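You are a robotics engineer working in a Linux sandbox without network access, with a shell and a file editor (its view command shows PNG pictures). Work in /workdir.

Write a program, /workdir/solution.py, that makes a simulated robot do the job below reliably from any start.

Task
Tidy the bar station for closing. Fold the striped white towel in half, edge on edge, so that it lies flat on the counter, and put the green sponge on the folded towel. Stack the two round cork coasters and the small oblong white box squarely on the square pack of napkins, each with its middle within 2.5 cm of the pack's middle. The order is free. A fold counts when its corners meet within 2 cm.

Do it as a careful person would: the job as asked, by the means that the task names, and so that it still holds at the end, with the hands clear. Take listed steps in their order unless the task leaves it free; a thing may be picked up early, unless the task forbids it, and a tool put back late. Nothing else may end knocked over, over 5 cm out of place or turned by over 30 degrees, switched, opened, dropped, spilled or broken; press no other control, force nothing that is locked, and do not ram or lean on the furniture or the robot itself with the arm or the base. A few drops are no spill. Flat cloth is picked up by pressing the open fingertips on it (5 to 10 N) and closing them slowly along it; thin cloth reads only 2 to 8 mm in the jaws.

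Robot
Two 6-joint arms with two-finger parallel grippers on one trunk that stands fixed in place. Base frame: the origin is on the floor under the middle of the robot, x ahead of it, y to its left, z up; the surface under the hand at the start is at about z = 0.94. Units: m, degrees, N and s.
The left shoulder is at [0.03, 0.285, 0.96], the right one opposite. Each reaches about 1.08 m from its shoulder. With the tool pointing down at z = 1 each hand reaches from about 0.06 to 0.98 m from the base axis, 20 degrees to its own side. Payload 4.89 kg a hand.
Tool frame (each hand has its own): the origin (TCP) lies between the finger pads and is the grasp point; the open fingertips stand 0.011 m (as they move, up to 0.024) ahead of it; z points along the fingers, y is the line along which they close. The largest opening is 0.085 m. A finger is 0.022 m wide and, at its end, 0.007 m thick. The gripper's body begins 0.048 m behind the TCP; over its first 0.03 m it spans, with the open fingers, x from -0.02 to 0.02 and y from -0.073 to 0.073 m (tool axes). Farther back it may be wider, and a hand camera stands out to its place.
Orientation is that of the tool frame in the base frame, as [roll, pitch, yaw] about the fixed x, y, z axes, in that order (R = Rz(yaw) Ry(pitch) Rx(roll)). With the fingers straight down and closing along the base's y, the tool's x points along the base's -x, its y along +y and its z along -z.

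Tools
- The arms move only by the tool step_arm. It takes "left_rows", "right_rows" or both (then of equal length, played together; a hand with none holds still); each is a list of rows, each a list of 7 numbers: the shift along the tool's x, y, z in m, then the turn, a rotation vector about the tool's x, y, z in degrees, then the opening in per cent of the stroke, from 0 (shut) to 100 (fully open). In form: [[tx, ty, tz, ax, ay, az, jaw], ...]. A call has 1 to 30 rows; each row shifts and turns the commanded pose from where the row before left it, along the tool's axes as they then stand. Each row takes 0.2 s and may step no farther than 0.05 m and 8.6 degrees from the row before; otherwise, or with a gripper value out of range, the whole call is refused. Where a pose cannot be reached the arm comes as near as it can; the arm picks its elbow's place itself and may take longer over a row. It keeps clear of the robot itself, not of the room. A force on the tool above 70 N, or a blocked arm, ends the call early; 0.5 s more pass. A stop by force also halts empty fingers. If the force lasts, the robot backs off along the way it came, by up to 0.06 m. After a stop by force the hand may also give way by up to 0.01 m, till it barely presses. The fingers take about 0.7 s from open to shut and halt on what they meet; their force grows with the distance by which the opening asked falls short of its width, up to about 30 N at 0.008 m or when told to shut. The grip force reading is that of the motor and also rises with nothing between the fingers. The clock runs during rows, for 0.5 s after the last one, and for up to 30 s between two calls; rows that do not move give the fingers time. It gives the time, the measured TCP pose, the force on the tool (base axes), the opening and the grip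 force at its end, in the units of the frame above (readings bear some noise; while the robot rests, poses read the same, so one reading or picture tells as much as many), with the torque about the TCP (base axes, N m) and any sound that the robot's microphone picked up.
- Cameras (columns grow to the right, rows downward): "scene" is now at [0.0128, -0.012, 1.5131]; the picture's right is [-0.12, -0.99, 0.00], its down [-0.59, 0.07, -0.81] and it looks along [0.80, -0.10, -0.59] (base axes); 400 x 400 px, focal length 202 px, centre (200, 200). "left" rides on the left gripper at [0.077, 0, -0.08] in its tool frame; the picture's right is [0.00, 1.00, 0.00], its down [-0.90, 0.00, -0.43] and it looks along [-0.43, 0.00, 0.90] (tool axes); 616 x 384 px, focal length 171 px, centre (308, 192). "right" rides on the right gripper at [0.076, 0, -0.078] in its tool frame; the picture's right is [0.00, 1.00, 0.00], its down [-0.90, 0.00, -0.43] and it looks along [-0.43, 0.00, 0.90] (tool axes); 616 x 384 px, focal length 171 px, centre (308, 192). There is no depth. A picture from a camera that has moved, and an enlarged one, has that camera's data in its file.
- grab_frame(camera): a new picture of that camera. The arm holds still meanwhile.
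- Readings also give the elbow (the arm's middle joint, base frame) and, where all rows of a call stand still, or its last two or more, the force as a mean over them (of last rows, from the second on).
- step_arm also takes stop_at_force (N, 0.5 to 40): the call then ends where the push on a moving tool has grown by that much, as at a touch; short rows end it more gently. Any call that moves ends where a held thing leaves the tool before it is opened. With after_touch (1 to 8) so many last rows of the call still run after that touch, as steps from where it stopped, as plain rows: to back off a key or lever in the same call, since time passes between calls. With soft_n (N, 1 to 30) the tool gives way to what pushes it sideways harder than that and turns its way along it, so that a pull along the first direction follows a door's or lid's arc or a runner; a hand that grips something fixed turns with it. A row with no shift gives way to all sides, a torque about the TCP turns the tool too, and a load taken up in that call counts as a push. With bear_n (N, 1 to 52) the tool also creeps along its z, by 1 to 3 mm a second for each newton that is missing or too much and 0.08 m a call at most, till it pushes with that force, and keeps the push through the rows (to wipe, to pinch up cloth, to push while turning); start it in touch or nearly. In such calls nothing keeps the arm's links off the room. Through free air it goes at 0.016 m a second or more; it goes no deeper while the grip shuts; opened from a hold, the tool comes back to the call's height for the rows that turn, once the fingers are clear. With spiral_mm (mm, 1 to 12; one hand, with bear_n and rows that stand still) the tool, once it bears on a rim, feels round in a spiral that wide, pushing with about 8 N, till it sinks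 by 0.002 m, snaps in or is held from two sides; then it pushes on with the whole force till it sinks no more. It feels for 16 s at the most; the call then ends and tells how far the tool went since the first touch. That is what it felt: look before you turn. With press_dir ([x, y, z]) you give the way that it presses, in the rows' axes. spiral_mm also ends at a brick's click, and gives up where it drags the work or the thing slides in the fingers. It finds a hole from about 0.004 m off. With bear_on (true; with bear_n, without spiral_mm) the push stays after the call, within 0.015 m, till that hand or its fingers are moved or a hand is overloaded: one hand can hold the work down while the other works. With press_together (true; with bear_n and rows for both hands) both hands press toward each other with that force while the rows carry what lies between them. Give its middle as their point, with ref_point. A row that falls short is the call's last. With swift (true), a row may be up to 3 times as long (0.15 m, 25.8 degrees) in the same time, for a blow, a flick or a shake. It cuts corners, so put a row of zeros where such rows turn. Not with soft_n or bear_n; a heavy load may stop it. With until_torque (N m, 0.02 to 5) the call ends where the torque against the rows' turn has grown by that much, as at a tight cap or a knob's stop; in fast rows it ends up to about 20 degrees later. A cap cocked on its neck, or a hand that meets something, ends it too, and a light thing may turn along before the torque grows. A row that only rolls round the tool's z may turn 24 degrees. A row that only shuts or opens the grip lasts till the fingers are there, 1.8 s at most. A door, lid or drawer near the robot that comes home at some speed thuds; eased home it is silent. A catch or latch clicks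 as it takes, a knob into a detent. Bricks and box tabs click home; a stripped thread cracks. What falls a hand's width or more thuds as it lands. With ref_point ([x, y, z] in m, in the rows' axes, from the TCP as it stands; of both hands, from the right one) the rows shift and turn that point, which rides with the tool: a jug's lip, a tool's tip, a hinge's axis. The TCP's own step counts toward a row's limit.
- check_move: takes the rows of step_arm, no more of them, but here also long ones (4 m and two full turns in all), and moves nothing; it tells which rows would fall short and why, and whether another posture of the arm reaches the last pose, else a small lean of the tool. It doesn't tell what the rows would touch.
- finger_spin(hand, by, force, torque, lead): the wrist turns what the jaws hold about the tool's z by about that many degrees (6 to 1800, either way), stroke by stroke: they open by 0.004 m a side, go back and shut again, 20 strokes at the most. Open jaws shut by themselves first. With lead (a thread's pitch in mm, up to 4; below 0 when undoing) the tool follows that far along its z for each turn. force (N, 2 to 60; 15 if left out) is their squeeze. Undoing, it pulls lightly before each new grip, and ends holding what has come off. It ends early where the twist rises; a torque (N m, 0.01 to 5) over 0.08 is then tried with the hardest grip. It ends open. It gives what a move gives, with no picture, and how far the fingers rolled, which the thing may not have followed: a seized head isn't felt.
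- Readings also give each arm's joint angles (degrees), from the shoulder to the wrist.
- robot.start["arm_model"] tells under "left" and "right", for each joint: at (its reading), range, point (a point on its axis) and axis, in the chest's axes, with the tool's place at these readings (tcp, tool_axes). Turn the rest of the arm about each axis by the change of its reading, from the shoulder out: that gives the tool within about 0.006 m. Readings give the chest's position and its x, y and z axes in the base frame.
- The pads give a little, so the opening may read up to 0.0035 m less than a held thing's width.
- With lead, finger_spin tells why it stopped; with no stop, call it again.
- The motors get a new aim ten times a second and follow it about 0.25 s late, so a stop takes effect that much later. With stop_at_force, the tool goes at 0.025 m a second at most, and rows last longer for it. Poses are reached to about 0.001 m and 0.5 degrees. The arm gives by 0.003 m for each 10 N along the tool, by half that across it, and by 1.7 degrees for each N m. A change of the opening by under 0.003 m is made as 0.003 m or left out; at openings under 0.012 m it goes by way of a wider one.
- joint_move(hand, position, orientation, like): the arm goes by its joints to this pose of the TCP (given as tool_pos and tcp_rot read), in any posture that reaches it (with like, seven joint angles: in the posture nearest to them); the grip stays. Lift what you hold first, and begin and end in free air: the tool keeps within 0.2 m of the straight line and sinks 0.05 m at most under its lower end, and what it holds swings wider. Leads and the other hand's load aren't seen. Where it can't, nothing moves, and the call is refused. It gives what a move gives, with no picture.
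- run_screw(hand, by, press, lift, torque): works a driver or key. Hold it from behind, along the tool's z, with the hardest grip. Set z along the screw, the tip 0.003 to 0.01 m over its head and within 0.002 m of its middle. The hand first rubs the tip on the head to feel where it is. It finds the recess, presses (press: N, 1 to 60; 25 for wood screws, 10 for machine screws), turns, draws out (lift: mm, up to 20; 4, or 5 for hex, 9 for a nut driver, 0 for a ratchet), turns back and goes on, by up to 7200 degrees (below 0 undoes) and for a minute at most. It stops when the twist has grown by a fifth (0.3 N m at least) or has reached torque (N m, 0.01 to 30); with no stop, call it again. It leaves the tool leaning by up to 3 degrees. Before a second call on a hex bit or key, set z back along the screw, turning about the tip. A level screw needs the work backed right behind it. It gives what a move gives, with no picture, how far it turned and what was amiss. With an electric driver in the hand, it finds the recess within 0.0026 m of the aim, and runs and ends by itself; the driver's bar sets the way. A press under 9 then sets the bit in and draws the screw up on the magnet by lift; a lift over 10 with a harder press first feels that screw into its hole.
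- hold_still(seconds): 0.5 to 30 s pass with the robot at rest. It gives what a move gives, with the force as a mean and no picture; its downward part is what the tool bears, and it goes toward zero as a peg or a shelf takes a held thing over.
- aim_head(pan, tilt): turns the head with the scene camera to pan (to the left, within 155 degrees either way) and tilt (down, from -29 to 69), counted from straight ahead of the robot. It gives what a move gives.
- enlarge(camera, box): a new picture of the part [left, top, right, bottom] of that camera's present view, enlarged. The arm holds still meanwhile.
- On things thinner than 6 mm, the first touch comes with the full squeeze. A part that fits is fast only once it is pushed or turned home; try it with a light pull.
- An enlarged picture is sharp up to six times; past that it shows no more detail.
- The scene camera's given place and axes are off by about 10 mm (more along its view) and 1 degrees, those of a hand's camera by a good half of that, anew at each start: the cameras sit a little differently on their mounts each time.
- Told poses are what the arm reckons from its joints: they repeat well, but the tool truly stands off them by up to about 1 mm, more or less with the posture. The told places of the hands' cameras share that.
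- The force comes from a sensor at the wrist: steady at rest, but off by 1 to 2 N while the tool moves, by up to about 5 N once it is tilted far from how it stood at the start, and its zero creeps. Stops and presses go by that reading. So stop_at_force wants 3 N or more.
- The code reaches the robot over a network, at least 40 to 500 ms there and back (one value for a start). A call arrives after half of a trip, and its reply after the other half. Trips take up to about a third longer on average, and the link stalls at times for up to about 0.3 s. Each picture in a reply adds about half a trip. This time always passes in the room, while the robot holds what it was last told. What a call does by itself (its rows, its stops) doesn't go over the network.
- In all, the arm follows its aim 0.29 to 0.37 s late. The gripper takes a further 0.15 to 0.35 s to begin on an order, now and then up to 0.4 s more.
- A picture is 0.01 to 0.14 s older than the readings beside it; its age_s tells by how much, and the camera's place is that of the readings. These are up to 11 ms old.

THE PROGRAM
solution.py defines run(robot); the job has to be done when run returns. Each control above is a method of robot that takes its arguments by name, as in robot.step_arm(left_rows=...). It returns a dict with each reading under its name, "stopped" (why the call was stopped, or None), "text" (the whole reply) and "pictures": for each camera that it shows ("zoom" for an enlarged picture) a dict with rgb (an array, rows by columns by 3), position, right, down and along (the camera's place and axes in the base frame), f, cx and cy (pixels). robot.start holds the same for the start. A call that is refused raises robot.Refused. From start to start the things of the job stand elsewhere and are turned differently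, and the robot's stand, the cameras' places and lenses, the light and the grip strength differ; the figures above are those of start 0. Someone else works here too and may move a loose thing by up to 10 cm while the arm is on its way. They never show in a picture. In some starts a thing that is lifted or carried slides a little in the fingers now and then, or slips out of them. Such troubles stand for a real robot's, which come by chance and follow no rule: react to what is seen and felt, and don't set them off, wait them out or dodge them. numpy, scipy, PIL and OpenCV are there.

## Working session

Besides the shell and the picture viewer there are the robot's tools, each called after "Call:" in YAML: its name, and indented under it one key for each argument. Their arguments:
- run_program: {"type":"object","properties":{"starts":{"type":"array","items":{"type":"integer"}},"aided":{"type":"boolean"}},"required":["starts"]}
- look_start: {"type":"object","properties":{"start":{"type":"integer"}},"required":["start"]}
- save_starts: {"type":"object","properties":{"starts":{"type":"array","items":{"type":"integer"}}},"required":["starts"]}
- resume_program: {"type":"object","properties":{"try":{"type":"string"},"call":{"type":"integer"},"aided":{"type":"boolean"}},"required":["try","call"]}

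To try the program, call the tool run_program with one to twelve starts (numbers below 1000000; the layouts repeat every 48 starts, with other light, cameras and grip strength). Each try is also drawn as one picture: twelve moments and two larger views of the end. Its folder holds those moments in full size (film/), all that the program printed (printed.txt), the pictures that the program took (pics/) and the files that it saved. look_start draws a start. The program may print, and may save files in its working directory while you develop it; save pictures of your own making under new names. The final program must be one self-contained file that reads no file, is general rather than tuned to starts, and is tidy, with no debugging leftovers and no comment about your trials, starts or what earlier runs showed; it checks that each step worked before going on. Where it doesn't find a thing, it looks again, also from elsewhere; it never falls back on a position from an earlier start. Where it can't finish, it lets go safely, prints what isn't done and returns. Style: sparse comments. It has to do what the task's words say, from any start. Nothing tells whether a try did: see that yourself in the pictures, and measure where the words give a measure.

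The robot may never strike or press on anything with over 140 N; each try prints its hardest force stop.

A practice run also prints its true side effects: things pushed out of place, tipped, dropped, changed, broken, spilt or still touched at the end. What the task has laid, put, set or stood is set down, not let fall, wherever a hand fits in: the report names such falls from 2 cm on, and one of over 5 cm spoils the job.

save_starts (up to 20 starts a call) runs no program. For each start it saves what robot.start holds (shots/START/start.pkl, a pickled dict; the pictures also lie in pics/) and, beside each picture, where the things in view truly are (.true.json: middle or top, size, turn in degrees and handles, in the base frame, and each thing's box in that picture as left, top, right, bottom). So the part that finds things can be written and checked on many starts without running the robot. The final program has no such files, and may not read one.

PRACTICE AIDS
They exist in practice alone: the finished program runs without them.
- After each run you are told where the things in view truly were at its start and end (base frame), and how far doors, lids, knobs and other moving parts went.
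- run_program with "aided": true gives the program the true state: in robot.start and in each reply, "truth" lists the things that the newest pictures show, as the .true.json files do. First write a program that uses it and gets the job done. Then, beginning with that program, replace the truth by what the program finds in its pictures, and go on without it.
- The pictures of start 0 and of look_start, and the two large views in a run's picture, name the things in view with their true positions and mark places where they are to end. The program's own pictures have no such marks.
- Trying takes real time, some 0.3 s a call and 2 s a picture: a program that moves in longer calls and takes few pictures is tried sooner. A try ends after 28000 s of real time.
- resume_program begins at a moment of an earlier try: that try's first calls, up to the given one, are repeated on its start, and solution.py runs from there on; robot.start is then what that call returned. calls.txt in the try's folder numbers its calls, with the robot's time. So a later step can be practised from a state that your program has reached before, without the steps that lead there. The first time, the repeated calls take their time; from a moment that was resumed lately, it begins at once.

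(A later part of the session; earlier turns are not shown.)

```bash
cd /workdir/dev; cat p1_core.py p2_vision.py
```

```text
"""Close the bar station: fold the towel, put the sponge on it, stack coasters and box on the napkins."""
import heapq
import itertools
from contextlib import suppress
from dataclasses import dataclass, replace

import cv2
import numpy as np
from scipy import ndimage, optimize
from scipy.spatial.transform import Rotation

HANDS = ("left", "right")
SIDE = {"left": 1, "right": -1}
OTHER = {"left": "right", "right": "left"}
UP = np.array([0.0, 0.0, 1.0])
COUNTER = 0.94
STROKE = 0.085
SIZE = {"coaster": (0.1, 0.1, 0.006), "pack": (0.085, 0.085, 0.04), "box": (0.1, 0.06, 0.03), "sponge": (0.09, 0.06, 0.031)}


class Trouble(Exception):
    """A step did not go as planned."""


# ---------------------------------------------------------------- geometry

def norm(v):
    return float(np.sqrt(np.dot(v, v)))


def unit(v):
    return np.asarray(v, float) / max(norm(v), 1e-9)


def heading(deg):
    return np.array([np.cos(np.radians(deg)), np.sin(np.radians(deg))])


def bearing(v):
    return float(np.degrees(np.arctan2(v[1], v[0])))


def wrap(deg, period=360):
    return (deg + period / 2) % period - period / 2


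def at(xy, z=0.0):
    return np.array([xy[0], xy[1], z], float)


def spin(deg):
    c, s = heading(deg)
    return np.array([[c, -s], [s, c]])


def rotation(vector_deg):
    return cv2.Rodrigues(np.radians(np.asarray(vector_deg, float)))[0]


def rotation_vector(R):
    return Rotation.from_matrix(R).as_rotvec(degrees=True)


def attitude(yaw, lean=(0.0, 0.0)):
    """Fingers down with the camera behind the bearing `yaw`, then the tips leant along the vector `lean`."""
    c, s = heading(yaw)
    return rotation([lean[1], -lean[0], 0]) @ np.array([[-c, -s, 0], [-s, c, 0], [0, 0, -1]])


def yaw_and_lean(R):
    lean = unit(R[:2, 2]) * np.degrees(np.arccos(np.clip(-R[2, 2], -1, 1)))
    return bearing(rotation([-lean[1], lean[0], 0]) @ -R[:, 0]), lean


def tip_length(jaw):
    return float(np.interp(jaw, [0, 25, 50, 75, 100], [0.0237, 0.0242, 0.0221, 0.0182, 0.011]))


def cuboid(xs, ys, zs):
    return np.array(list(itertools.product(xs, ys, zs)))


def finger_edges(jaw, depths=(0,)):
    """Points on the fingers' edges in the tool frame, at these depths behind the tips."""
    half, tip = STROKE * jaw / 200, tip_length(jaw)
    return np.array([(x, side * y, tip - d) for d in depths for x in (-0.011, 0.011) for side in (-1, 1)
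                     for y in (half, half + 0.005 + 0.1 * d)])


def gripper_parts(jaw):
    """Convex parts of the gripper in its tool frame, each given by its corners."""
    half, tip = STROKE * jaw / 200, tip_length(jaw)
    parts = [cuboid((-0.03, 0.03), (-0.04, 0.04), (-0.056, -0.075))]
    for s in (-1, 1):
        knuckle = cuboid((-0.016, 0.016), (s * half, s * (half + 0.025)), (tip - 0.045,))
        parts.append(np.vstack([cuboid((-0.011, 0.011), (s * half, s * (half + 0.007)), (tip,)), knuckle]))
        parts.append(np.vstack([knuckle, cuboid((-0.02, 0.02), (s * 0.01, s * (0.063 + half / 4)), (-0.06, -0.078))]))
    return parts


@dataclass
class Pose:
    p: np.ndarray
    R: np.ndarray
    jaw: float = 100.0

    def shifted(self, shift):
        return replace(self, p=self.p + shift)

    def back(self, distance):
        return self.shifted(-distance * self.R[:, 2])

    def place(self, local):
        return self.p + local @ self.R.T

    @property
    def lowest(self):
        return self.place(finger_edges(self.jaw))[:, 2].min()


@dataclass
class Thing:
    kind: str
    xy: np.ndarray
    yaw: float = 0.0
    foot: float = COUNTER
    size: tuple = None

    def __post_init__(self):
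        self.size = self.size or SIZE[self.kind]
        self.top = self.foot + self.size[2]
        self.half = np.array(self.size[:2]) / 2
        self.radius = self.half[0] if self.kind == "coaster" else norm(self.half)

    def outside(self, points):
        """Distance of points from the footprint, below zero within it."""
        local = (np.asarray(points)[..., :2] - self.xy) @ spin(self.yaw)
        if self.kind == "coaster":
            return np.linalg.norm(local, axis=-1) - self.radius
        over = np.abs(local) - self.half
        return np.linalg.norm(np.maximum(over, 0), axis=-1) + np.minimum(over.max(axis=-1), 0)

    def outline(self, count=12):
        """Points along the edge and their outward normals."""
        if self.kind == "coaster":
            normals = heading(np.arange(4 * count) * 90 / count).T
            return self.xy + normals * self.radius, normals
        normals = np.repeat([(1.0, 0), (0, 1), (-1, 0), (0, -1)], count, axis=0)
        points = self.half * (normals + np.abs(normals[:, ::-1]) * np.tile(np.linspace(-0.85, 0.85, count), 4)[:, None])
        return self.xy + points @ spin(self.yaw).T, normals @ spin(self.yaw).T


def carried(hold, thing, goal):
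    """The poses that the hands of a hold take when they have brought the thing to the goal."""
    turn = rotation(UP * (goal.yaw - thing.yaw))
    return {hand: Pose(at(goal.xy, goal.foot) + turn @ (pose.p - at(thing.xy, thing.foot)), turn @ pose.R, pose.jaw)
            for hand, pose in hold.items()}


def borne(hold, thing, now):
    """Where the thing is when the hands that took it in `hold` stand as in `now`."""
    turn = bearing(sum(now[hand].R @ hold[hand].R[0] for hand in hold))
    before, after = (np.mean([pose.p for pose in poses.values()], axis=0) for poses in (hold, now))
    place = after + rotation(UP * turn) @ (at(thing.xy, thing.foot) - before)
    return replace(thing, xy=place[:2], yaw=thing.yaw + turn, foot=place[2])


def shifted(hold, shift):
    return {hand: pose.shifted(shift) for hand, pose in hold.items()}


def backed(hold, distance):
    """The hold drawn back along its mean tool axis."""
    return shifted(hold, -distance * unit(sum(pose.R[:, 2] for pose in hold.values())))


def with_jaw(hold, jaw):
    return {hand: replace(pose, jaw=jaw) for hand, pose in hold.items()}


def above(hold):
    """From here the open hands see the place of the hold and go down to it."""
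    return with_jaw(shifted(backed(hold, 0.05), 0.075 * UP), 100)


def alike(a, b):
    return a.keys() == b.keys() and all(norm(a[h].p - b[h].p) < 0.03 and norm(rotation_vector(a[h].R.T @ b[h].R)) < 13 for h in a)


class Arm:
    """Closed-form model of one arm with its elbow up."""

    def __init__(self, start, hand):
        model = start["arm_model"][hand]
        points, axes = np.array(model["point"]), np.array(model["axis"])
        self.side = SIDE[hand]
        self.base = points[0] + start["chest position"]
        self.upper, self.fore = (norm(np.cross(points[b] - points[a], axes[1])) for a, b in ((1, 3), (3, 4)))
        self.offset = abs((points[6] - points[0]) @ axes[1])
        self.neck = abs((points[6] - points[5]) @ axes[5])
        self.tool = abs((model["tcp"] - points[5]) @ axes[6])

    def solve(self, pose):
        """Reach to spare, angle of the last joint, and the chain of links from the gripper to the elbow."""
        R = pose.R
        wrist = pose.p - self.tool * R[:, 2]
        d = wrist - self.base
        azimuth = np.arctan2(d[1], d[0]) + self.side * np.arcsin(min(1, self.offset / norm(d[:2])))
        out = np.array([np.cos(azimuth), np.sin(azimuth), 0])
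        neck = unit(out * -R[2, 2] + UP * (R[:, 2] @ out))
        second = wrist - self.neck * neck
        first = second + self.side * self.offset * np.array([-out[1], out[0], 0])
        u, v = (first - self.base) @ out, first[2] - self.base[2]
        span = np.hypot(u, v)
        rise = np.arctan2(v, u) + np.arccos(min(1, (self.upper ** 2 + span ** 2 - self.fore ** 2) / (2 * self.upper * span)))
        elbow = self.base + self.upper * (np.cos(rise) * out + np.sin(rise) * UP)
        roll = np.degrees(np.arctan2(-R[:, 1] @ neck, -R[:, 0] @ neck))
        return self.upper + self.fore - span, roll, (pose.p - 0.09 * R[:, 2], wrist, second, first, elbow)

    def spheres(self, pose):
        """Centres and radii of balls that cover the camera and the arm from the gripper's body to the elbow."""
        chain = self.solve(pose)[2]
        centres = [a + (b - a) * k / n for a, b, n in zip(chain, chain[1:], (5, 2, 3, 8)) for k in range(n)]
        return np.array([pose.place(np.array([0.075, 0, -0.09]))] + centres), np.repeat([0.028, 0.042, 0.05, 0.055], [1, 5, 2, 11])

    def outward(self, xy):
        return unit(np.asarray(xy)[:2] - self.base[:2])


# ---------------------------------------------------------------- vision

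class Grid:
    """A raster over the counter whose first index runs along x."""

    def __init__(self, low, high, step):
        self.low, self.step = np.array(low, float), step
        self.xy = np.stack(np.meshgrid(*(np.arange(a, b, step) for a, b in zip(low, high)), indexing="ij"), axis=-1)

    def index(self, points):
        return (np.asarray(points)[..., :2] - self.low) / self.step

    def read(self, raster, points):
        i = np.rint(self.index(points)).astype(int)
        return raster[np.clip(i[..., 0], 0, raster.shape[0] - 1), np.clip(i[..., 1], 0, raster.shape[1] - 1)]


AREA = Grid((0.27, -0.66), (1.26, 0.66), 0.003)


class Camera:
    """What is learnt about a hand camera: its mounting error and its colour cast."""

    def __init__(self):
        self.error, self.tint = np.zeros(6), np.ones(3, np.float32)

    def balance(self, views):
        """Take the commonest colour of the counter as neutral."""
        rgb = np.vstack([image[valid] for image, valid in (view.flat(AREA, COUNTER) for view in views)])
        grey = rgb.mean(axis=1)
        plain = (grey > np.median(grey)) & (rgb.max(axis=1) < 240) & (np.ptp(rgb, axis=1) < 0.3 * grey)
        colours = rgb[plain] / grey[plain, None]
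        tint = np.median(colours, axis=0)
        for _ in range(8):
            tint = np.average(colours, axis=0, weights=np.exp(-(((colours - tint) / 0.03) ** 2).sum(axis=1)))
        self.tint = self.tint * tint.astype(np.float32)


class View:
    """One picture of a hand camera."""

    def __init__(self, picture, camera):
        self.camera, self.rgb = camera, picture["rgb"].astype(np.float32)
        self.told = np.array(picture["position"]), np.array([picture[k] for k in ("right", "down", "along")])
        self.focal, self.centre = picture["f"], np.array([picture["cx"], picture["cy"]]) - 0.5
        self.clear = np.pad(np.ones(np.subtract(self.rgb.shape[:2], 4), np.uint8), 2)

    def pose(self, error=None):
        error = self.camera.error if error is None else error
        return self.told[0] + error[:3] @ self.told[1], rotation(error[3:]) @ self.told[1]

    def project(self, points):
        position, axes = self.pose()
        local = (points - position) @ axes.T
        return self.centre + self.focal * local[..., :2] / np.maximum(local[..., 2:], 1e-3), local[..., 2]

    def on_plane(self, pixel, z, error=None):
        position, axes = self.pose(error)
        ray = np.append((pixel - self.centre) / self.focal, 1) @ axes
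        return (position + ray * (z - position[2]) / ray[2])[:2]

    def blur(self, points):
        """How much of the counter one pixel covers there."""
        position, axes = self.pose()
        d = points - position
        depth = np.maximum(d @ axes[2], 1e-3)
        return np.sqrt(depth ** 3 / np.abs(d[..., 2])) / self.focal + 4e-4 * (np.linalg.norm(d, axis=-1) / d[..., 2]) ** 2

    def hide_hull(self, corners):
        pixels = np.clip(self.project(corners)[0], -3000, 3000).astype(np.int32)
        hull = cv2.convexHull(pixels)
        cv2.fillConvexPoly(self.clear, hull, 0)
        cv2.polylines(self.clear, [hull], True, 0, 9 if self.camera.error.any() else 17)

    def hide_thing(self, thing):
        self.hide_hull(np.array([at(xy, z) for xy in thing.outline()[0] for z in (thing.foot, thing.top)]))

    def hide_balls(self, centres, radii):
        position, axes = self.pose()
        height, width = self.clear.shape
        pixels = np.dstack(np.meshgrid(np.arange(1.5, width, 4), np.arange(1.5, height, 4)))
        rays = np.dstack([(pixels - self.centre) / self.focal, np.ones(pixels.shape[:2])]) @ axes
        rays /= np.linalg.norm(rays, axis=-1, keepdims=True)
        tangent = np.sqrt(np.maximum(((centres - position) ** 2).sum(axis=1) - (radii + 0.012) ** 2, 0))
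        free = (rays @ (centres - position).T <= tangent).all(axis=-1)
        self.clear &= cv2.resize(free.astype(np.uint8), (width, height), interpolation=cv2.INTER_NEAREST)

    def flat(self, grid, z):
        """The picture as seen from above on the plane z, and where it is valid."""
        points = np.dstack([grid.xy, np.full(grid.xy.shape[:2], z)])
        pixels, depth = self.project(points)
        pixels = np.clip(pixels, -10, 3000).astype(np.float32)
        d = self.pose()[0] - points
        valid = (cv2.remap(self.clear, pixels, None, cv2.INTER_NEAREST) > 0) & (depth > 0.02)
        valid &= d[..., 2] > 0.4 * np.linalg.norm(d, axis=-1)
        return cv2.remap(self.rgb, pixels, None, cv2.INTER_LINEAR, borderMode=cv2.BORDER_REPLICATE) / self.camera.tint, valid


def likeness(kind, rgb):
    """How much each pixel's colour is that of the kind of thing, from 0 to about 1."""
    r, g, b = np.moveaxis(rgb, -1, 0)
    total = r + g + b + 30
    if kind == "coaster":
        return np.clip((r - b) / total / 0.14, 0, 1) * np.clip((g / (r + 1) - 0.58) / 0.1, 0, 1) * np.clip(total / 250, 0, 1)
    if kind == "sponge":
        return np.clip((g - np.maximum(r, b)) / total / 0.11, 0, 1)
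    return np.minimum(np.minimum(r, g), b) / 200


def warmth(rgb):
    """Near 1 on the towel's warm white, low on steel, glare, dark things and strong colours."""
    r, g, b = np.moveaxis(cv2.GaussianBlur(rgb, (0, 0), 1), -1, 0)
    return np.clip(((r + g) / 2 - b) / (0.07 * g + 1), 0, g / 180) * (np.ptp([r, g, b], axis=0) < 0.2 * g)


def mosaic(views, z, feature, rank=0.3, grid=AREA, ceiling=256):
    """A low quantile of the feature over the views: glare moves from view to view and drops out."""
    layers = []
    for view in views:
        rgb, valid = view.flat(grid, z)
        layers.append(np.where(valid & ((rgb * view.camera.tint).max(axis=2) < ceiling), feature(rgb), np.inf))
    layers = np.sort(layers, axis=0)
    count = np.isfinite(layers).sum(axis=0)
    picked = np.take_along_axis(layers, (rank * np.maximum(count - 1, 0) + 0.5).astype(int)[None], axis=0)[0]
    return np.where(count > 0, picked, 0).astype(np.float32), count


def turns(kind):
    return {"coaster": [0], "pack": range(0, 90, 10)}.get(kind, range(0, 180, 10))


def candidates(views, kind, foot, allowed):
    """Places where a patch of the thing's shape and colour stands out, best first."""
    image, count = mosaic(views, foot + SIZE[kind][2], lambda rgb: likeness(kind, rgb))
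    if kind == "sponge":
        # Its walls are green too, but only its footprint is green on both levels.
        image = np.minimum(image, mosaic(views, foot, lambda rgb: likeness(kind, rgb))[0])
    image = cv2.GaussianBlur(image, (0, 0), 1)
    near = Grid((-0.081, -0.081), (0.082, 0.082), AREA.step).xy
    scores = []
    for yaw in turns(kind):
        outside = Thing(kind, np.zeros(2), yaw).outside(near)
        inner, ring = (outside < -0.003) & (outside > -0.016), (outside > 0.003) & (outside < 0.018)
        sectors = np.rint(np.degrees(np.arctan2(near[..., 1], near[..., 0])) / 90 - yaw / 90) % 4
        steps = [cv2.filter2D(image, -1, (inner & q) / (inner & q).sum() - (ring & q) / (ring & q).sum())
                 for q in (sectors == k for k in range(4))]
        scores.append(np.mean(steps, axis=0) + np.min(steps, axis=0))
    best, which = np.max(scores, axis=0), np.argmax(scores, axis=0)
    best[(count == 0) | ~allowed] = 0
    peaks = np.argwhere((best == ndimage.maximum_filter(best, 13)) & (best > 0.12))
    peaks = sorted(map(tuple, peaks), key=lambda i: -best[i])[:5]
    return [Thing(kind, AREA.xy[i], turns(kind)[which[i]], foot) for i in peaks]


def fit(view, thing, reach):
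    """Fit the thing's outline in one view; gives the fitted thing and how well its edges show, or None."""
    white = thing.kind not in ("coaster", "sponge")
    camera = view.pose()[0]
    margin = 1.5 * thing.radius + reach + 0.05
    grid = Grid(thing.xy - margin, thing.xy + margin, 0.001)
    rgb, valid = view.flat(grid, thing.top)
    if not grid.read(ndimage.maximum_filter(valid[::4, ::4], 25).repeat(4, 0).repeat(4, 1), thing.xy):
        return None
    image = cv2.GaussianBlur(likeness(thing.kind, rgb), (0, 0), 1.2)
    span = int(reach / grid.step)
    shifts = np.moveaxis(np.mgrid[-span:span + 1, -span:span + 1], 0, -1)[:, :, None] * grid.step
    tries = [0] if thing.kind == "coaster" else np.arange(-3, 4) * (4 if reach > 0.008 else 1.5)
    scores = []
    for turn in tries:
        points, normals = replace(thing, yaw=thing.yaw + turn).outline()
        if not white:
            facing = ((camera[:2] - points) * normals).sum(axis=1) > 0
            points[facing] += (camera[:2] - points[facing]) * (thing.top - thing.foot) / (camera[2] - thing.foot)
        inner, outer = (points + shifts + side * 0.002 * normals for side in (-1, 1))
        seen = grid.read(valid, inner) & grid.read(valid, outer)
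        step = grid.read(image, inner) - grid.read(image, outer)
        edge = np.abs(step) / (np.abs(step) + 0.15) * np.where(step > 0, 1, 0.6 * white)
        if white:
            deep = grid.read(image, points + shifts - 0.005 * normals)
            uneven = np.abs(deep - np.median(deep, axis=-1, keepdims=True))
            edge = edge - 0.7 * uneven / (uneven + 0.4)
        share = seen.mean(axis=-1)
        scores.append(np.where(share >= 0.6 + 0.1 * white, (edge * seen).mean(axis=-1) / np.maximum(share, 0.01), -1))
    scores = np.array(scores)
    k, i, j = np.unravel_index(scores.argmax(), scores.shape)
    if scores[k, i, j] < 0 or scores[k, max(i - 1, 0):i + 2, max(j - 1, 0):j + 2].min() == -1:
        return None
    weight = np.maximum(scores - 0.95 * scores[k, i, j], 1e-9)
    k_mean, i_mean, j_mean = ndimage.center_of_mass(weight)
    moved = replace(thing, xy=thing.xy + (np.array([i_mean, j_mean]) - span) * grid.step,
                    yaw=thing.yaw + np.interp(k_mean, range(len(tries)), tries))
    return moved, float(scores[k, i, j])


def refine(views, thing, reach):
    """Agree the thing's place among the views; gives it, its support and the single fits."""
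    fits = [(view, *found) for view in views if (found := fit(view, thing, reach))]
    if not fits:
        return thing, 0.0, []
    xy, yaw = np.array([f[1].xy for f in fits]), np.array([f[1].yaw for f in fits])
    score = np.array([f[2] for f in fits]) + 1e-6
    sharp = np.array([1 / (f[0].blur(at(thing.xy, thing.top)) + 0.001) for f in fits])
    weight = score ** 3 * sharp ** 2
    agree = 1 / (1 + (np.linalg.norm(xy[:, None] - xy, axis=-1) / (0.6 * reach)) ** 4)
    weight *= agree[np.argmax(agree @ weight)]
    thing = replace(thing, xy=np.average(xy, axis=0, weights=weight), yaw=np.average(yaw, weights=weight))
    return thing, float(np.average(score, weights=sharp * (0.1 + score))), fits


def wall_support(views, block):
    """How well the edges of a covered block's walls show where it is believed to stand; 0.55 if none is in view."""
    corners = block.xy + block.half * [(1, 1), (-1, 1), (-1, -1), (1, -1)] @ spin(block.yaw).T
    shifts = cuboid((-0.003, 0, 0.003), (-0.003, 0, 0.003), (0,))[:, None]
    evidence, count = np.full(len(shifts), 5.5), 10
    for view, (a, b) in itertools.product(views, zip(corners, np.roll(corners, -1, axis=0))):
        if (view.pose()[0][:2] - a) @ spin(-90) @ unit(b - a) < 0.015:
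            continue
        image = np.log(cv2.GaussianBlur(view.rgb.mean(axis=2), (0, 0), 0.8) + 12)
        for start, end, n in [(at(a, block.foot), at(b, block.foot), 16)] + [(at(c, block.foot), at(c, block.top), 8) for c in (a, b)]:
            pixels = view.project(np.linspace(start, end, n + 2)[1:-1] + shifts)[0].astype(np.float32)
            normal = np.float32(1.5 * spin(90) @ unit(pixels[0, -1] - pixels[0, 0]))
            step = np.subtract(*(cv2.remap(image, pixels + side * normal, None, cv2.INTER_LINEAR) for side in (1, -1)))
            seen = cv2.remap(view.clear, pixels, None, cv2.INTER_NEAREST)
            evidence, count = evidence + (seen * step ** 2 / (step ** 2 + 0.015)).sum(axis=1), count + seen.sum(axis=1)
    return (evidence / count).max()


def disc(radius, grid):
    return cv2.getStructuringElement(cv2.MORPH_ELLIPSE, (2 * round(radius / grid.step) + 1,) * 2)


def cloth_outline(views, others, expected=None):
    """Edge points of the brightest warm white patch of the towel's length, or None. What no view shows is taken as expected."""
    grid = Grid(AREA.low, AREA.xy[-1, -1], 0.002)
    image, count = mosaic(views, COUNTER + 0.002, warmth, 0.5, grid, 246)
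    for thing in others:
        image[thing.outside(grid.xy) < 0.002] = 0
    level = max(0.5, 1.07 * cv2.blur(image, disc(0.07, grid).shape).max())
    if expected:
        image[(count == 0) & (expected.outside(grid.xy) < 0)] = level
    mask = cv2.morphologyEx((image > 0.57 * level).astype(np.uint8), cv2.MORPH_OPEN, disc(0.0015, grid))
    mask = cv2.morphologyEx(mask, cv2.MORPH_CLOSE, disc(0.008, grid))
    mask = ndimage.binary_fill_holes(mask).astype(np.uint8)
    core = cv2.morphologyEx(mask, cv2.MORPH_OPEN, disc(0.04, grid))
    patches, number = ndimage.label(mask & cv2.dilate(core, disc(0.022, grid)))
    for patch in sorted((patches == k + 1 for k in range(number)), key=lambda patch: -image[patch].mean()):
        outline = grid.xy[patch & ~ndimage.binary_erosion(patch)]
        if 0.24 < max(cv2.minAreaRect(outline.astype(np.float32))[1]) < 0.4:
            return outline
    return None


def quadrangle(points):
    """The four corners of an outline, in order round it."""
    turn = spin(cv2.minAreaRect(points.astype(np.float32))[2])
    corners = []
    for signs in ((1, 1), (-1, 1), (-1, -1), (1, -1)):
        local = points @ turn * signs
        near = local[np.linalg.norm(local - local[local.sum(axis=1).argmax()], axis=1) < 0.025]
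        corners.append(turn @ (np.quantile(near, 0.75, axis=0) * signs))
    return np.array(corners)


def clutter_map(views, things):
    """Where something other than the job's things stands: dense edges or strong colour in most views."""
    def busy(rgb):
        grey = rgb.mean(axis=2) + 25
        edges = cv2.morphologyEx(np.log(grey), cv2.MORPH_GRADIENT, np.ones((3, 3)))
        return edges + np.maximum(np.ptp(rgb, axis=2) / grey - 0.15, 0)

    free = np.min([thing.outside(AREA.xy) for thing in things], axis=0) > 0.01
    mask = (mosaic(views, COUNTER + 0.015, busy, 0.2)[0] > 0.19) & free
    mask = ndimage.binary_fill_holes(cv2.morphologyEx(mask.astype(np.uint8), cv2.MORPH_CLOSE, disc(0.009, AREA))) & free
    core = cv2.morphologyEx(mask.astype(np.uint8), cv2.MORPH_OPEN, disc(0.027, AREA))
    return mask & (cv2.dilate(core, disc(0.009, AREA)) > 0)


def calibrate(marks, cameras):
    """Set the cameras' mounting errors so that all views agree on the marks, each a thing with its fits."""
    sights = [(k, view, view.project(at(found.xy, found.top))[0], found.top, score ** 2 / view.blur(at(found.xy, found.top)))
              for k, (_, fits) in enumerate(marks) for view, found, score in fits if score > 0.3]
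    spread = np.tile([0.004, 0.004, 0.004, 0.5, 0.5, 0.5], 2)

    def misfit(x):
        errors, places = dict(zip(cameras, (x[:12] * spread).reshape(2, 6))), x[12:].reshape(-1, 2) / 100
        return np.concatenate([x[:12]] + [3 * weight * (view.on_plane(pixel, z, errors[view.camera]) - places[k])
                                          for k, view, pixel, z, weight in sights])

    x = np.concatenate([np.concatenate([c.error for c in cameras]) / spread] + [thing.xy * 100 for thing, _ in marks])
    x = optimize.least_squares(misfit, x, loss="soft_l1", max_nfev=25).x
    for camera, error in zip(cameras, (x[:12] * spread).reshape(2, 6)):
        camera.error = error
```

```bash
cd /workdir/dev; cat p3_plan.py p4_rig.py
```

```text
# ---------------------------------------------------------------- planning

FAIR, DEAR = 4.0, 8.0
PUSH_GAP = 0.006
PINCH_JAW, PINCH_INSET, PINCH_BIAS = 44, 0.023, 0.0015
# The hanging towel's way down, as (draw toward the robot, height of the fingertips).
LAY = ((0, 0.145), (0.005, 0.135), (0.08, 0.105), (0.13, 0.06), (0.165, 0.012))
TIP = np.array([0, 0, tip_length(0)])
SHUT_FINGERS = finger_edges(0, np.arange(0, 0.045, 0.001))


def standing(R, jaw, anchor, xy, z):
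    """The pose that has the tool point `anchor` over xy and its lowest fingertip at z."""
    return Pose(at(xy - (R @ anchor)[:2], z - (finger_edges(jaw) @ R[2]).min()), R, jaw)


def beside(thing, R, way, foot_gap):
    """Shut fingers that just meet the thing's side when they move along `way` toward its middle."""
    height = SHUT_FINGERS @ R[2]
    points = SHUT_FINGERS[height < height.min() + thing.top - thing.foot - foot_gap]
    ahead = points @ R[:2].T @ way
    lead = np.average(points, axis=0, weights=np.maximum(ahead - ahead.max() + 0.002, 0))
    ray = thing.xy - np.arange(0.02, 0.07, 0.0005)[:, None] * way
    rim = ray[np.abs(thing.outside(ray)).argmin()]
    return standing(R, 0, lead, rim - way * (ahead.max() - lead @ R[:2].T @ way), thing.foot + foot_gap)


def rim_holds(coaster):
    """Ways to clamp a coaster between the shut fingers of both hands, each with its cost."""
    for axis, lean in itertools.product(range(30, 151, 10), (0, 8, 15, 21, 26, 31, 36, 41)):
        line = heading(axis)
        hold = {}
        for hand in HANDS:
            way = -SIDE[hand] * line
            hold[hand] = beside(coaster, rotation(at(-lean * line)) @ attitude(bearing(way), 2.5 * way), way, 0.0005)
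        yield lean / 80 + ((axis - 90) / 60) ** 2, hold


def side_holds(thing):
    """Ways to grip a block across its width with one hand, each with its cost."""
    jaw = 100 * (thing.size[1] - (0.015 if thing.kind == "sponge" else 0)) / STROKE
    anchor = np.array([0, 0, tip_length(jaw) - 0.01])
    for hand, flip, skew, lean, offset in itertools.product(HANDS, (0, 180), (0, 9, -9, 18, -18),
                                                            (0, 12, -12, 22, -22, 30, -30, 37, -37, 43, -43, 48, -48),
                                                            (0, 0.012, 0.022)):
        line = heading(thing.yaw + skew)
        xy = thing.xy - np.copysign(offset, lean) * heading(thing.yaw)
        pose = standing(attitude(thing.yaw + skew + flip, lean * line), jaw, anchor, xy, thing.foot + 0.005)
        yield (lean / 60) ** 2 + (skew / 22) ** 2 + (offset / 0.03) ** 2 + abs(lean) / 200, {hand: pose}


def aligned(thing, hold):
    """The block as it lies once the jaws have squared it."""
    yaw = yaw_and_lean(next(iter(hold.values())).R)[0]
    return replace(thing, yaw=thing.yaw + wrap(yaw - thing.yaw, 180))


def loosened(hold, gap=0.009):
    """The hold as it stands before it takes the thing."""
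    if len(hold) == 1:
        return with_jaw(hold, 100)
    line = unit(at(hold["left"].p - hold["right"].p))
    return {hand: pose.shifted(SIDE[hand] * gap * line) for hand, pose in hold.items()}


def swept(corners, shift):
    """Points on the edge of a quadrangle at some stages of a shift."""
    rim = np.vstack([np.linspace(a, b, 30) for a, b in zip(corners, np.roll(corners, 1, axis=0))])
    return rim + np.linspace(0, 1, 8)[:, None, None] * shift


class Scene:
    """What stands on the counter, and plans that keep within reach and clear of it."""

    def __init__(self, arms, things, clutter):
        self.arms, self.things, self.barred = arms, things, []
        self.room = (ndimage.distance_transform_edt(~clutter) - ndimage.distance_transform_edt(clutter)) * AREA.step
        rims = np.rint(AREA.index(np.vstack([thing.outline()[0] for thing in things.values()]))).astype(np.int32)
        known = cv2.fillConvexPoly(np.zeros(clutter.shape, np.uint8), cv2.convexHull(rims[:, ::-1].copy()), 1)
        self.inside = (ndimage.distance_transform_edt(known) - ndimage.distance_transform_edt(1 - known)) * AREA.step

    def others(self, *names):
        return [thing for name, thing in self.things.items() if name not in names]

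    def obstacles(self, name, thing):
        """The other things, but for those on which the thing lies."""
        return [other for other in self.others(name) if other.top > thing.foot + 0.002 or other.outside(thing.xy) > 0]

    def cost(self, hold, others):
        """How awkward the poses are: infinite out of reach or in a collision, high close to clutter."""
        total = 2.5 * sum(alike(hold, failed) for failed in self.barred)
        for hand, pose in hold.items():
            slack, roll, (*_, elbow) = self.arms[hand].solve(pose)
            if slack < 0.005 or abs(roll) > 171 or self.arms[hand].solve(pose.back(0.03))[0] < 0.002:
                return np.inf
            total += 0.4 * np.exp(-slack / 0.015) + 0.3 * (roll / 170) ** 2
            total += 100 * max(min(0.33 - SIDE[hand] * elbow[1], -0.03 - elbow[0]), 0)
        balls = [self.arms[hand].spheres(pose) for hand, pose in hold.items()]
        gaps = []
        if len(balls) == 2:
            (a, ra), (b, rb) = balls
            gaps.append((np.linalg.norm(a[:, None] - b, axis=-1) - ra[:, None] - rb).min())
        for pose, (centres, radii) in zip(hold.values(), balls):
            gaps.append((centres[:, 2] - radii).min() - COUNTER)
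            skin = pose.place(np.vstack([finger_edges(pose.jaw, (0, 0.01, 0.02)), *gripper_parts(pose.jaw)]))
            points, size = np.vstack([skin, centres]), np.concatenate([np.zeros(len(skin)), radii])
            gaps += [(np.maximum(thing.outside(points), points[:, 2] - thing.top) - size).min() for thing in others]
            clutter = (np.maximum(AREA.read(self.room, points), points[:, 2] - COUNTER - 0.045) - size).min()
            total += np.logaddexp(0, (0.006 - clutter) / 0.003) / 2
            # Clutter may be tall, so the arm keeps over the part of the counter that the job takes up.
            astray = np.minimum(-AREA.read(self.inside, centres), 0.2 - 3 * AREA.read(self.room, centres))
            total += 70 * max(astray.max() - 0.05, 0) ** 2
        return np.inf if min(gaps) < 0.002 else total + np.exp(-np.array(gaps) / 0.004).sum()

    def carrier(self, name, goals, base=(), thing=None):
        """A function that gives, for a place of the thing, the cheapest (cost, hold, goal) to bring it to a goal."""
        thing = thing or self.things[name]
        others = self.obstacles(name, thing)
        holds = sorted((rim_holds if thing.kind == "coaster" else side_holds)(thing), key=lambda option: option[0])
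        beyond, endings = self.others(name, *base), {}

        def ending(hold):
            gripped = thing if thing.kind == "coaster" else aligned(thing, hold)
            options = [(np.inf, None)]
            for price, goal in goals:
                turn = self.turn(hold, gripped, goal)
                price += (turn / 150) ** 2
                if price < min(option[0] for option in options):
                    goal = replace(goal, yaw=gripped.yaw + turn)
                    options.append((price + self.cost(loosened(carried(hold, gripped, goal)), beyond), goal))
            return min(options, key=lambda option: option[0])

        def plan(xy, limit=DEAR):
            best = limit, None, None
            for k, (price, hold) in enumerate(holds):
                if price >= best[0]:
                    break
                if price + endings.get(k, (0,))[0] >= best[0]:
                    continue
                there = shifted(hold, at(xy - thing.xy))
                price += self.cost(loosened(there), others)
                if price < best[0] and np.isfinite(self.cost(there, ())):
                    if k not in endings:
                        endings[k] = ending(hold)
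                    if price + endings[k][0] < best[0]:
                        best = price + endings[k][0], there, endings[k][1]
            return best if best[1] else None

        return plan

    def turn(self, hold, thing, goal):
        """The turn from the thing's yaw to the goal's that stays within the range of the last joint."""
        turn = wrap(goal.yaw - thing.yaw)
        if len(hold) == 2:
            return turn
        (hand, pose), = hold.items()
        roll = self.arms[hand].solve(carried(hold, thing, goal)[hand])[1] - self.arms[hand].solve(pose)[1]
        return roll + wrap(turn - roll)

    def clearance(self, points, others):
        """Free distance round points on the counter."""
        return np.min([AREA.read(self.room, points)] + [thing.outside(points) for thing in others], axis=0)

    def spots(self, name):
        """Free places on the known counter, nearest to the middle of the reach first."""
        points = AREA.xy[::10, ::10].reshape(-1, 2)
        free = np.minimum(self.clearance(points, self.others(name)), AREA.read(self.inside, points) + 0.03)
        keep = free > self.things[name].radius + 0.01
        return points[keep][np.argsort(np.linalg.norm(points[keep] - (0.72, 0), axis=1) - 3 * np.minimum(free[keep], 0.1))]

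    def pusher(self, name, xy, way, length):
        """The cheapest (cost, hold) that pushes the thing from xy along `way`."""
        thing, others, best = replace(self.things[name], xy=xy), self.others(name), (DEAR, None)
        for lean, aside, hand in itertools.product((0, 15, 25, 33, 39, 44, 48), (0, 25, -25, 45, -45), HANDS):
            arm, price = self.arms[hand], (lean / 50) ** 2 + (aside / 100) ** 2
            slant = lean * spin(aside) @ arm.outward(xy)
            probe = standing(attitude(0, slant), 0, TIP, xy - 0.04 * way, COUNTER)
            if price >= best[0] or (aside and not lean) or arm.solve(probe)[0] < 0:
                continue
            for quarter in (90, 270, 0, 180):
                hold = {hand: beside(thing, attitude(bearing(way) + quarter, slant), way, 0.001 if thing.kind == "coaster" else 0.006)}
                worst = price + 0.1 * (quarter % 180 == 0)
                for distance in (-PUSH_GAP, length):
                    worst += self.cost(shifted(hold, at(distance * way)), others) / 2 if worst < best[0] else 0
                if worst < best[0] and arm.spheres(hold[hand])[0][0, 2] > thing.top + 0.03:
                    best = worst, hold
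        return best

    def push_plan(self, name, plan):
        """The first of the cheapest pushes after which `plan` finds a way: (hold, way, length), or None."""
        thing, others = self.things[name], self.others(name)
        near = sorted(self.spots(name), key=lambda xy: norm(xy - thing.xy))
        havens = np.array(list(itertools.islice((xy for xy in near if plan(xy, FAIR / 2)), 6)))
        queue, seen, ticket = [], set(), itertools.count()

        def add(spent, xy, first, move=None):
            rest = 45 * np.linalg.norm(havens - xy, axis=1).min()
            heapq.heappush(queue, (spent + rest, next(ticket), spent, xy, first, move))

        if len(havens):
            add(0, thing.xy, None)
        while queue and len(seen) < 60:
            *_, spent, xy, first, move = heapq.heappop(queue)
            cell = tuple(np.rint(xy / 0.015))
            if cell in seen:
                continue
            if move:
                price, hold = self.pusher(name, *move)
                if hold:
                    add(spent + price, xy, first or (hold, *move[1:]))
                continue
            seen.add(cell)
            if first and plan(xy, FAIR):
                return first
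            for way, length in itertools.product(heading(np.arange(0, 360, 15)).T, (0.035, 0.06, 0.09)):
                track = xy + np.linspace(0, length, 6)[:, None] * way
                free = self.clearance(track, others) - thing.half[0], AREA.read(self.inside, track) - thing.half[1] + 0.025
                if all(f.min() >= min(0.008, f[0] - 0.003) for f in free):
                    add(spent + 1, track[-1], first, (xy, way, length))
        return None

    def relay(self, name, goals, base):
        """A carry to a free place from which the thing can be brought to a goal: (cost, hold, goal), or None."""
        thing = self.things[name]
        if not self.carrier(name, [(0, thing)], base)(thing.xy):
            return None
        for xy, yaw in itertools.product(self.spots(name)[:24:4], (0, 30, -30, 90)):
            halt = replace(thing, xy=xy, yaw=yaw, foot=COUNTER)
            if self.carrier(name, goals, base, halt)(xy, FAIR):
                if found := self.carrier(name, [(0, halt), (0, replace(halt, yaw=yaw + 180))])(thing.xy):
                    return found
        return None

    def raised(self, hold, thing, others):
        """The hold lifted just so far that the hands and the thing in them pass over what stands near."""
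        balls = [self.arms[hand].spheres(pose) for hand, pose in hold.items()]
        rim = thing.outline(3)[0]
        points = np.vstack([np.column_stack([rim, np.full(len(rim), thing.foot)])]
                           + [pose.place(np.vstack(gripper_parts(pose.jaw))) for pose in hold.values()]
                           + [centres - UP * radii[:, None] for centres, radii in balls])
        ridges = [(other.top + 0.013, other.outside(points)) for other in others]
        ridges.append((COUNTER + 0.05, AREA.read(self.room, points)))
        lift = max((top - 0.5 * np.maximum(distance - 0.03, 0) - points[:, 2]).max() for top, distance in ridges)
        return shifted(hold, UP * max(lift, COUNTER + 0.024 - thing.foot))

    def middle_line(self, corners):
        """The places of the two pinches on the towel's line of folding, and the direction across that line."""
        spans = [(a + b - c - d) / 2 for a, b, c, d in (np.roll(corners, k, axis=0) for k in (0, 1))]
        depth, width = sorted(spans, key=lambda span: abs(unit(span)[1]))
        line = unit(unit(width) * np.sign(width[1]) + 4 * spin(90) @ unit(depth) * np.sign(depth[0]))
        across, reach = spin(-90) @ line, norm(width) / 2 - PINCH_INSET
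        return {hand: corners.mean(axis=0) + SIDE[hand] * reach * line + PINCH_BIAS * across for hand in HANDS}, across

    def strain(self, corners):
        """How far the towel's middle lies beyond the easy reach of upright fingers."""
        poses = {hand: standing(attitude(0), 0, TIP, xy, COUNTER) for hand, xy in self.middle_line(corners)[0].items()}
        return max(0.03 - min(self.arms[hand].solve(pose)[0] for hand, pose in poses.items()), 0)

    def pulls(self, corners, others):
        """The shifts that ease the strain and keep the towel clear of the others, best first."""
        across, now = self.middle_line(corners)[1], self.strain(corners)
        inward = -np.sign(corners[:, 1].mean()) * spin(90) @ across
        shifts = [aside * inward - back * across for back in np.arange(0, 0.2, 0.01) for aside in np.arange(0, 0.15, 0.01)]
        scored = [(self.strain(corners + shift) + 0.05 * norm(shift), shift) for shift in shifts if now > 0.012]
        for strain, shift in sorted(scored, key=lambda option: option[0]):
            if strain > now - 0.012:
                break
            free = self.clearance(swept(corners, shift), others).min(axis=1)
            if free.min() >= min(0.01, free[0]):
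                yield shift

    def hindrance(self, corners):
        """A loose thing that keeps the towel from being drawn within reach, and goals for it out of the way, or None."""
        free, best = (next(self.pulls(corners, others), np.zeros(2)) for others in (self.others("towel"), [self.things["pack"]]))
        if self.strain(corners + free) < max(self.strain(corners + best) + 0.006, 0.018):
            return None
        track = swept(corners, best).reshape(-1, 2)
        name = min((name for name in self.things if name not in ("towel", "pack")), key=lambda n: self.things[n].outside(track).min())
        thing = self.things[name]
        spots = [xy for xy in self.spots(name) if np.linalg.norm(track - xy, axis=1).min() > thing.radius + 0.03]
        return name, [(2 * norm(xy - thing.xy), replace(thing, xy=xy)) for xy in spots[:12]]

    def pull_plan(self, corners):
        """A drag by the near hem that brings the towel's middle within easy reach: (hold, shift), or None."""
        across = self.middle_line(corners)[1]
        line, others = spin(90) @ across, self.others("towel")
        hem = sorted(sorted(corners, key=lambda xy: xy @ across)[:2], key=lambda xy: -xy @ line)
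        for shift in self.pulls(corners, others):
            hold = {}
            for hand, corner in zip(HANDS, hem):
                xy, yaw = corner + 0.03 * across - SIDE[hand] * 0.04 * line, bearing(-SIDE[hand] * line)
                poses = [standing(attitude(yaw, lean * self.arms[hand].outward(xy)), 0, TIP, xy, COUNTER) for lean in range(0, 40, 5)]
                hold[hand] = next((pose for pose in poses if self.arms[hand].solve(pose)[0] > 0.012), poses[-1])
            if self.cost(hold, others) + self.cost(shifted(hold, at(shift)), others) < DEAR:
                return hold, shift
        return None

    def pinch_plan(self, corners):
        """Poses that pinch the towel at both ends of its middle line, as upright as the reach allows."""
        places, across = self.middle_line(corners)
        hold = {}
        for hand, xy in places.items():
            options = []
            for skew, lean in itertools.product(range(0, 61, 10), range(0, 41, 5)):
                yaw = bearing(across) - SIDE[hand] * (90 - skew)
                pose = standing(attitude(yaw, lean * heading(yaw)), PINCH_JAW + 0.25 * lean, TIP, xy, COUNTER)
                options.append((skew / 40 + lean / 40 + self.cost({hand: pose}, self.others("towel")), pose))
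            hold[hand] = min(options, key=lambda option: option[0])[1]
        if not np.isfinite(self.cost(hold, self.others("towel"))):
            raise Trouble("the towel is out of reach")
        return hold

    def lay_plan(self, corners):
        """The holds by which the pinched towel is raised till it hangs double and is drawn down toward the robot."""
        places, across = self.middle_line(corners)
        options = []
        for lean, ahead in itertools.product((22, 29, 36, 12), (0.07, 0.035, 0, -0.03)):
            way = [{hand: standing(attitude(bearing(across) - SIDE[hand] * 90, lean * across), 0, TIP,
                                   xy + (ahead - draw) * across, COUNTER + height) for hand, xy in places.items()}
                   for draw, height in LAY]
            price = abs(lean - 22) / 20 + np.interp(ahead, (-0.03, 0.035, 0.07), (5, 0.2, 0))
            options.append((price + sum(self.cost(way[k], self.others("towel")) for k in (0, -1)), way))
        price, way = min(options, key=lambda option: option[0])
        if not np.isfinite(price):
            raise Trouble("there is no room to lay the towel down")
        return way


# ---------------------------------------------------------------- motion

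AIRY = COUNTER + 0.135


class Rig:
    """The robot, moved by poses in the base frame. A hold is a dict of poses by hand."""

    def __init__(self, robot):
        self.robot, self.state = robot, robot.start
        self.arms = {hand: Arm(robot.start, hand) for hand in HANDS}
        self.cameras = {hand: Camera() for hand in HANDS}
        self.jaw = dict.fromkeys(HANDS, 100.0)

    def pose(self, hand):
        R = Rotation.from_euler("xyz", self.state[hand + "_tcp_rot"], degrees=True).as_matrix()
        return Pose(np.array(self.state[hand + "_tool_pos"]), R, self.jaw[hand])

    def now(self, hands=HANDS):
        return {hand: self.pose(hand) for hand in hands}

    def width(self, hand):
        return self.state[hand + "_grip_width"]

    def clamp_force(self):
        """The mean push on the two tools toward their cameras' side."""
        return np.mean([self.pose(hand).R[:, 0] @ self.state[hand + "_force"] for hand in HANDS])

    def within(self, hold):
        """The hold, drawn toward the robot as far as the reach demands."""
        for hand in list(hold) * 4:
            lack = 0.004 - self.arms[hand].solve(hold[hand])[0]
            if lack > 0:
                hold = shifted(hold, -at(lack * self.arms[hand].outward(hold[hand].p)))
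        return hold

    def between(self, hand, a, b):
        """A function for the poses from a to b, and the angle turned; the last joint never passes its stop."""
        (yaw, lean), (yaw_b, lean_b) = yaw_and_lean(a.R), yaw_and_lean(b.R)
        roll = self.arms[hand].solve(b)[1] - self.arms[hand].solve(a)[1]
        turn = roll + wrap(yaw_b - yaw - roll)

        def pose(t):
            return Pose(a.p + t * (b.p - a.p), attitude(yaw + t * turn, lean + t * (lean_b - lean)), a.jaw + t * (b.jaw - a.jaw))

        return pose, abs(turn) + norm(lean_b - lean)

    def path(self, *holds, step=0.036, least=1):
        path, last = [], self.now(holds[0])
        for hold in holds:
            legs = {hand: self.between(hand, last[hand], hold[hand]) for hand in hold}
            count = int(np.ceil(max(least, *(max(norm(hold[h].p - last[h].p) / step, legs[h][1] / 8) for h in hold))))
            path += [{hand: legs[hand][0](k / count) for hand in hold} for k in range(1, count + 1)]
            last = hold
        return path

    def play(self, path, **options):
        """Run through the holds, one a row; gives why the robot stopped early, or None."""
        rows = {}
        for hand in path[0]:
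            poses = [self.pose(hand)] + [hold[hand] for hold in path]
            rows[hand] = np.array([[*(a.R.T @ (b.p - a.p)), *rotation_vector(a.R.T @ b.R), np.clip(b.jaw, 0, 100)]
                                   for a, b in zip(poses, poses[1:])]).tolist()
        for k in range(0, len(path), 30):
            try:
                self.state = self.robot.step_arm(**{hand + "_rows": rows[hand][k:k + 30] for hand in rows}, **options)
            except self.robot.Refused as refusal:
                raise Trouble(f"a move was refused: {refusal}")
            self.jaw.update({hand: rows[hand][k:k + 30][-1][6] for hand in rows})
            if self.state["stopped"]:
                return self.state["stopped"]
        return None

    def miss(self, hold):
        return max(norm(self.pose(hand).p - pose.p) for hand, pose in hold.items())

    def follow(self, path, **options):
        path = [self.within(hold) for hold in path]
        stopped = self.play(path + path[-1:], **options)
        if stopped or self.miss(path[-1]) > 0.012:
            raise Trouble(f"a move fell short: {stopped or 'the pose was not reached'}")

    def move(self, *holds, step=0.036, least=1, **options):
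        self.follow(self.path(*holds, step=step, least=least), **options)

    def feel(self, hold, force=4):
        """Go slowly until something is touched; gives the distance left."""
        self.play(self.path(hold, step=0.004), stop_at_force=force)
        return self.miss(hold)

    def touch_down(self, hold, depth):
        """Lower one hand after the other till it touches; gives the greatest height left above the hold."""
        for hand, pose in hold.items():
            self.feel({hand: pose.shifted(-depth * UP)})
        return max(self.pose(hand).p[2] - pose.p[2] for hand, pose in hold.items())

    def grip(self, hands, jaw, rows=4):
        self.play([with_jaw(self.now(hands), jaw)] * rows)

    def travel(self, hold):
        """Go through free air, above all that stands on the counter; a hand that is not named parks."""
        idle = {hand: self.parked(hand) for hand in HANDS if hand not in hold}
        idle = {hand: pose for hand, pose in idle.items() if self.miss({hand: pose}) > 0.02}
        hold = {hand: self.within({hand: pose})[hand] for hand, pose in {**hold, **idle}.items()}
        stages = [hold]
        if self.miss(hold) > 0.05 or any(self.between(h, self.pose(h), hold[h])[1] > 15 for h in hold):
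            stages[:0] = [{hand: pose.shifted(UP * max(0, AIRY - pose.lowest)) for hand, pose in end.items()}
                          for end in (self.now(hold), hold)]
        path = [{hand: self.within({hand: pose})[hand] for hand, pose in stage.items()} for stage in self.path(*stages)]
        if idle and len(idle) < len(hold) and min(map(self.apart, path)) < 0.03:
            self.travel({**self.now(), **idle})
            return self.travel({hand: pose for hand, pose in hold.items() if hand not in idle})
        self.follow(path)

    def apart(self, hold):
        (a, ra), (b, rb) = (self.arms[hand].spheres(hold[hand]) for hand in HANDS)
        return (np.linalg.norm(a[:, None] - b, axis=-1) - ra[:, None] - rb).min()

    def parked(self, hand):
        return Pose(np.array([0.36, SIDE[hand] * 0.4, 1.2]), attitude(0))

    def view(self, hand, picture):
        """The picture with the hand and the other arm masked out."""
        view = View(picture, self.cameras[hand])
        for part in gripper_parts(min(100, 100 * self.width(hand) / STROKE)):
            view.hide_hull(self.pose(hand).place(part))
        view.hide_balls(*self.arms[OTHER[hand]].spheres(self.pose(OTHER[hand])))
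        return view

    def look(self, hands=HANDS):
        return [self.view(hand, self.robot.grab_frame(camera=hand)["pictures"][hand]) for hand in hands]
```

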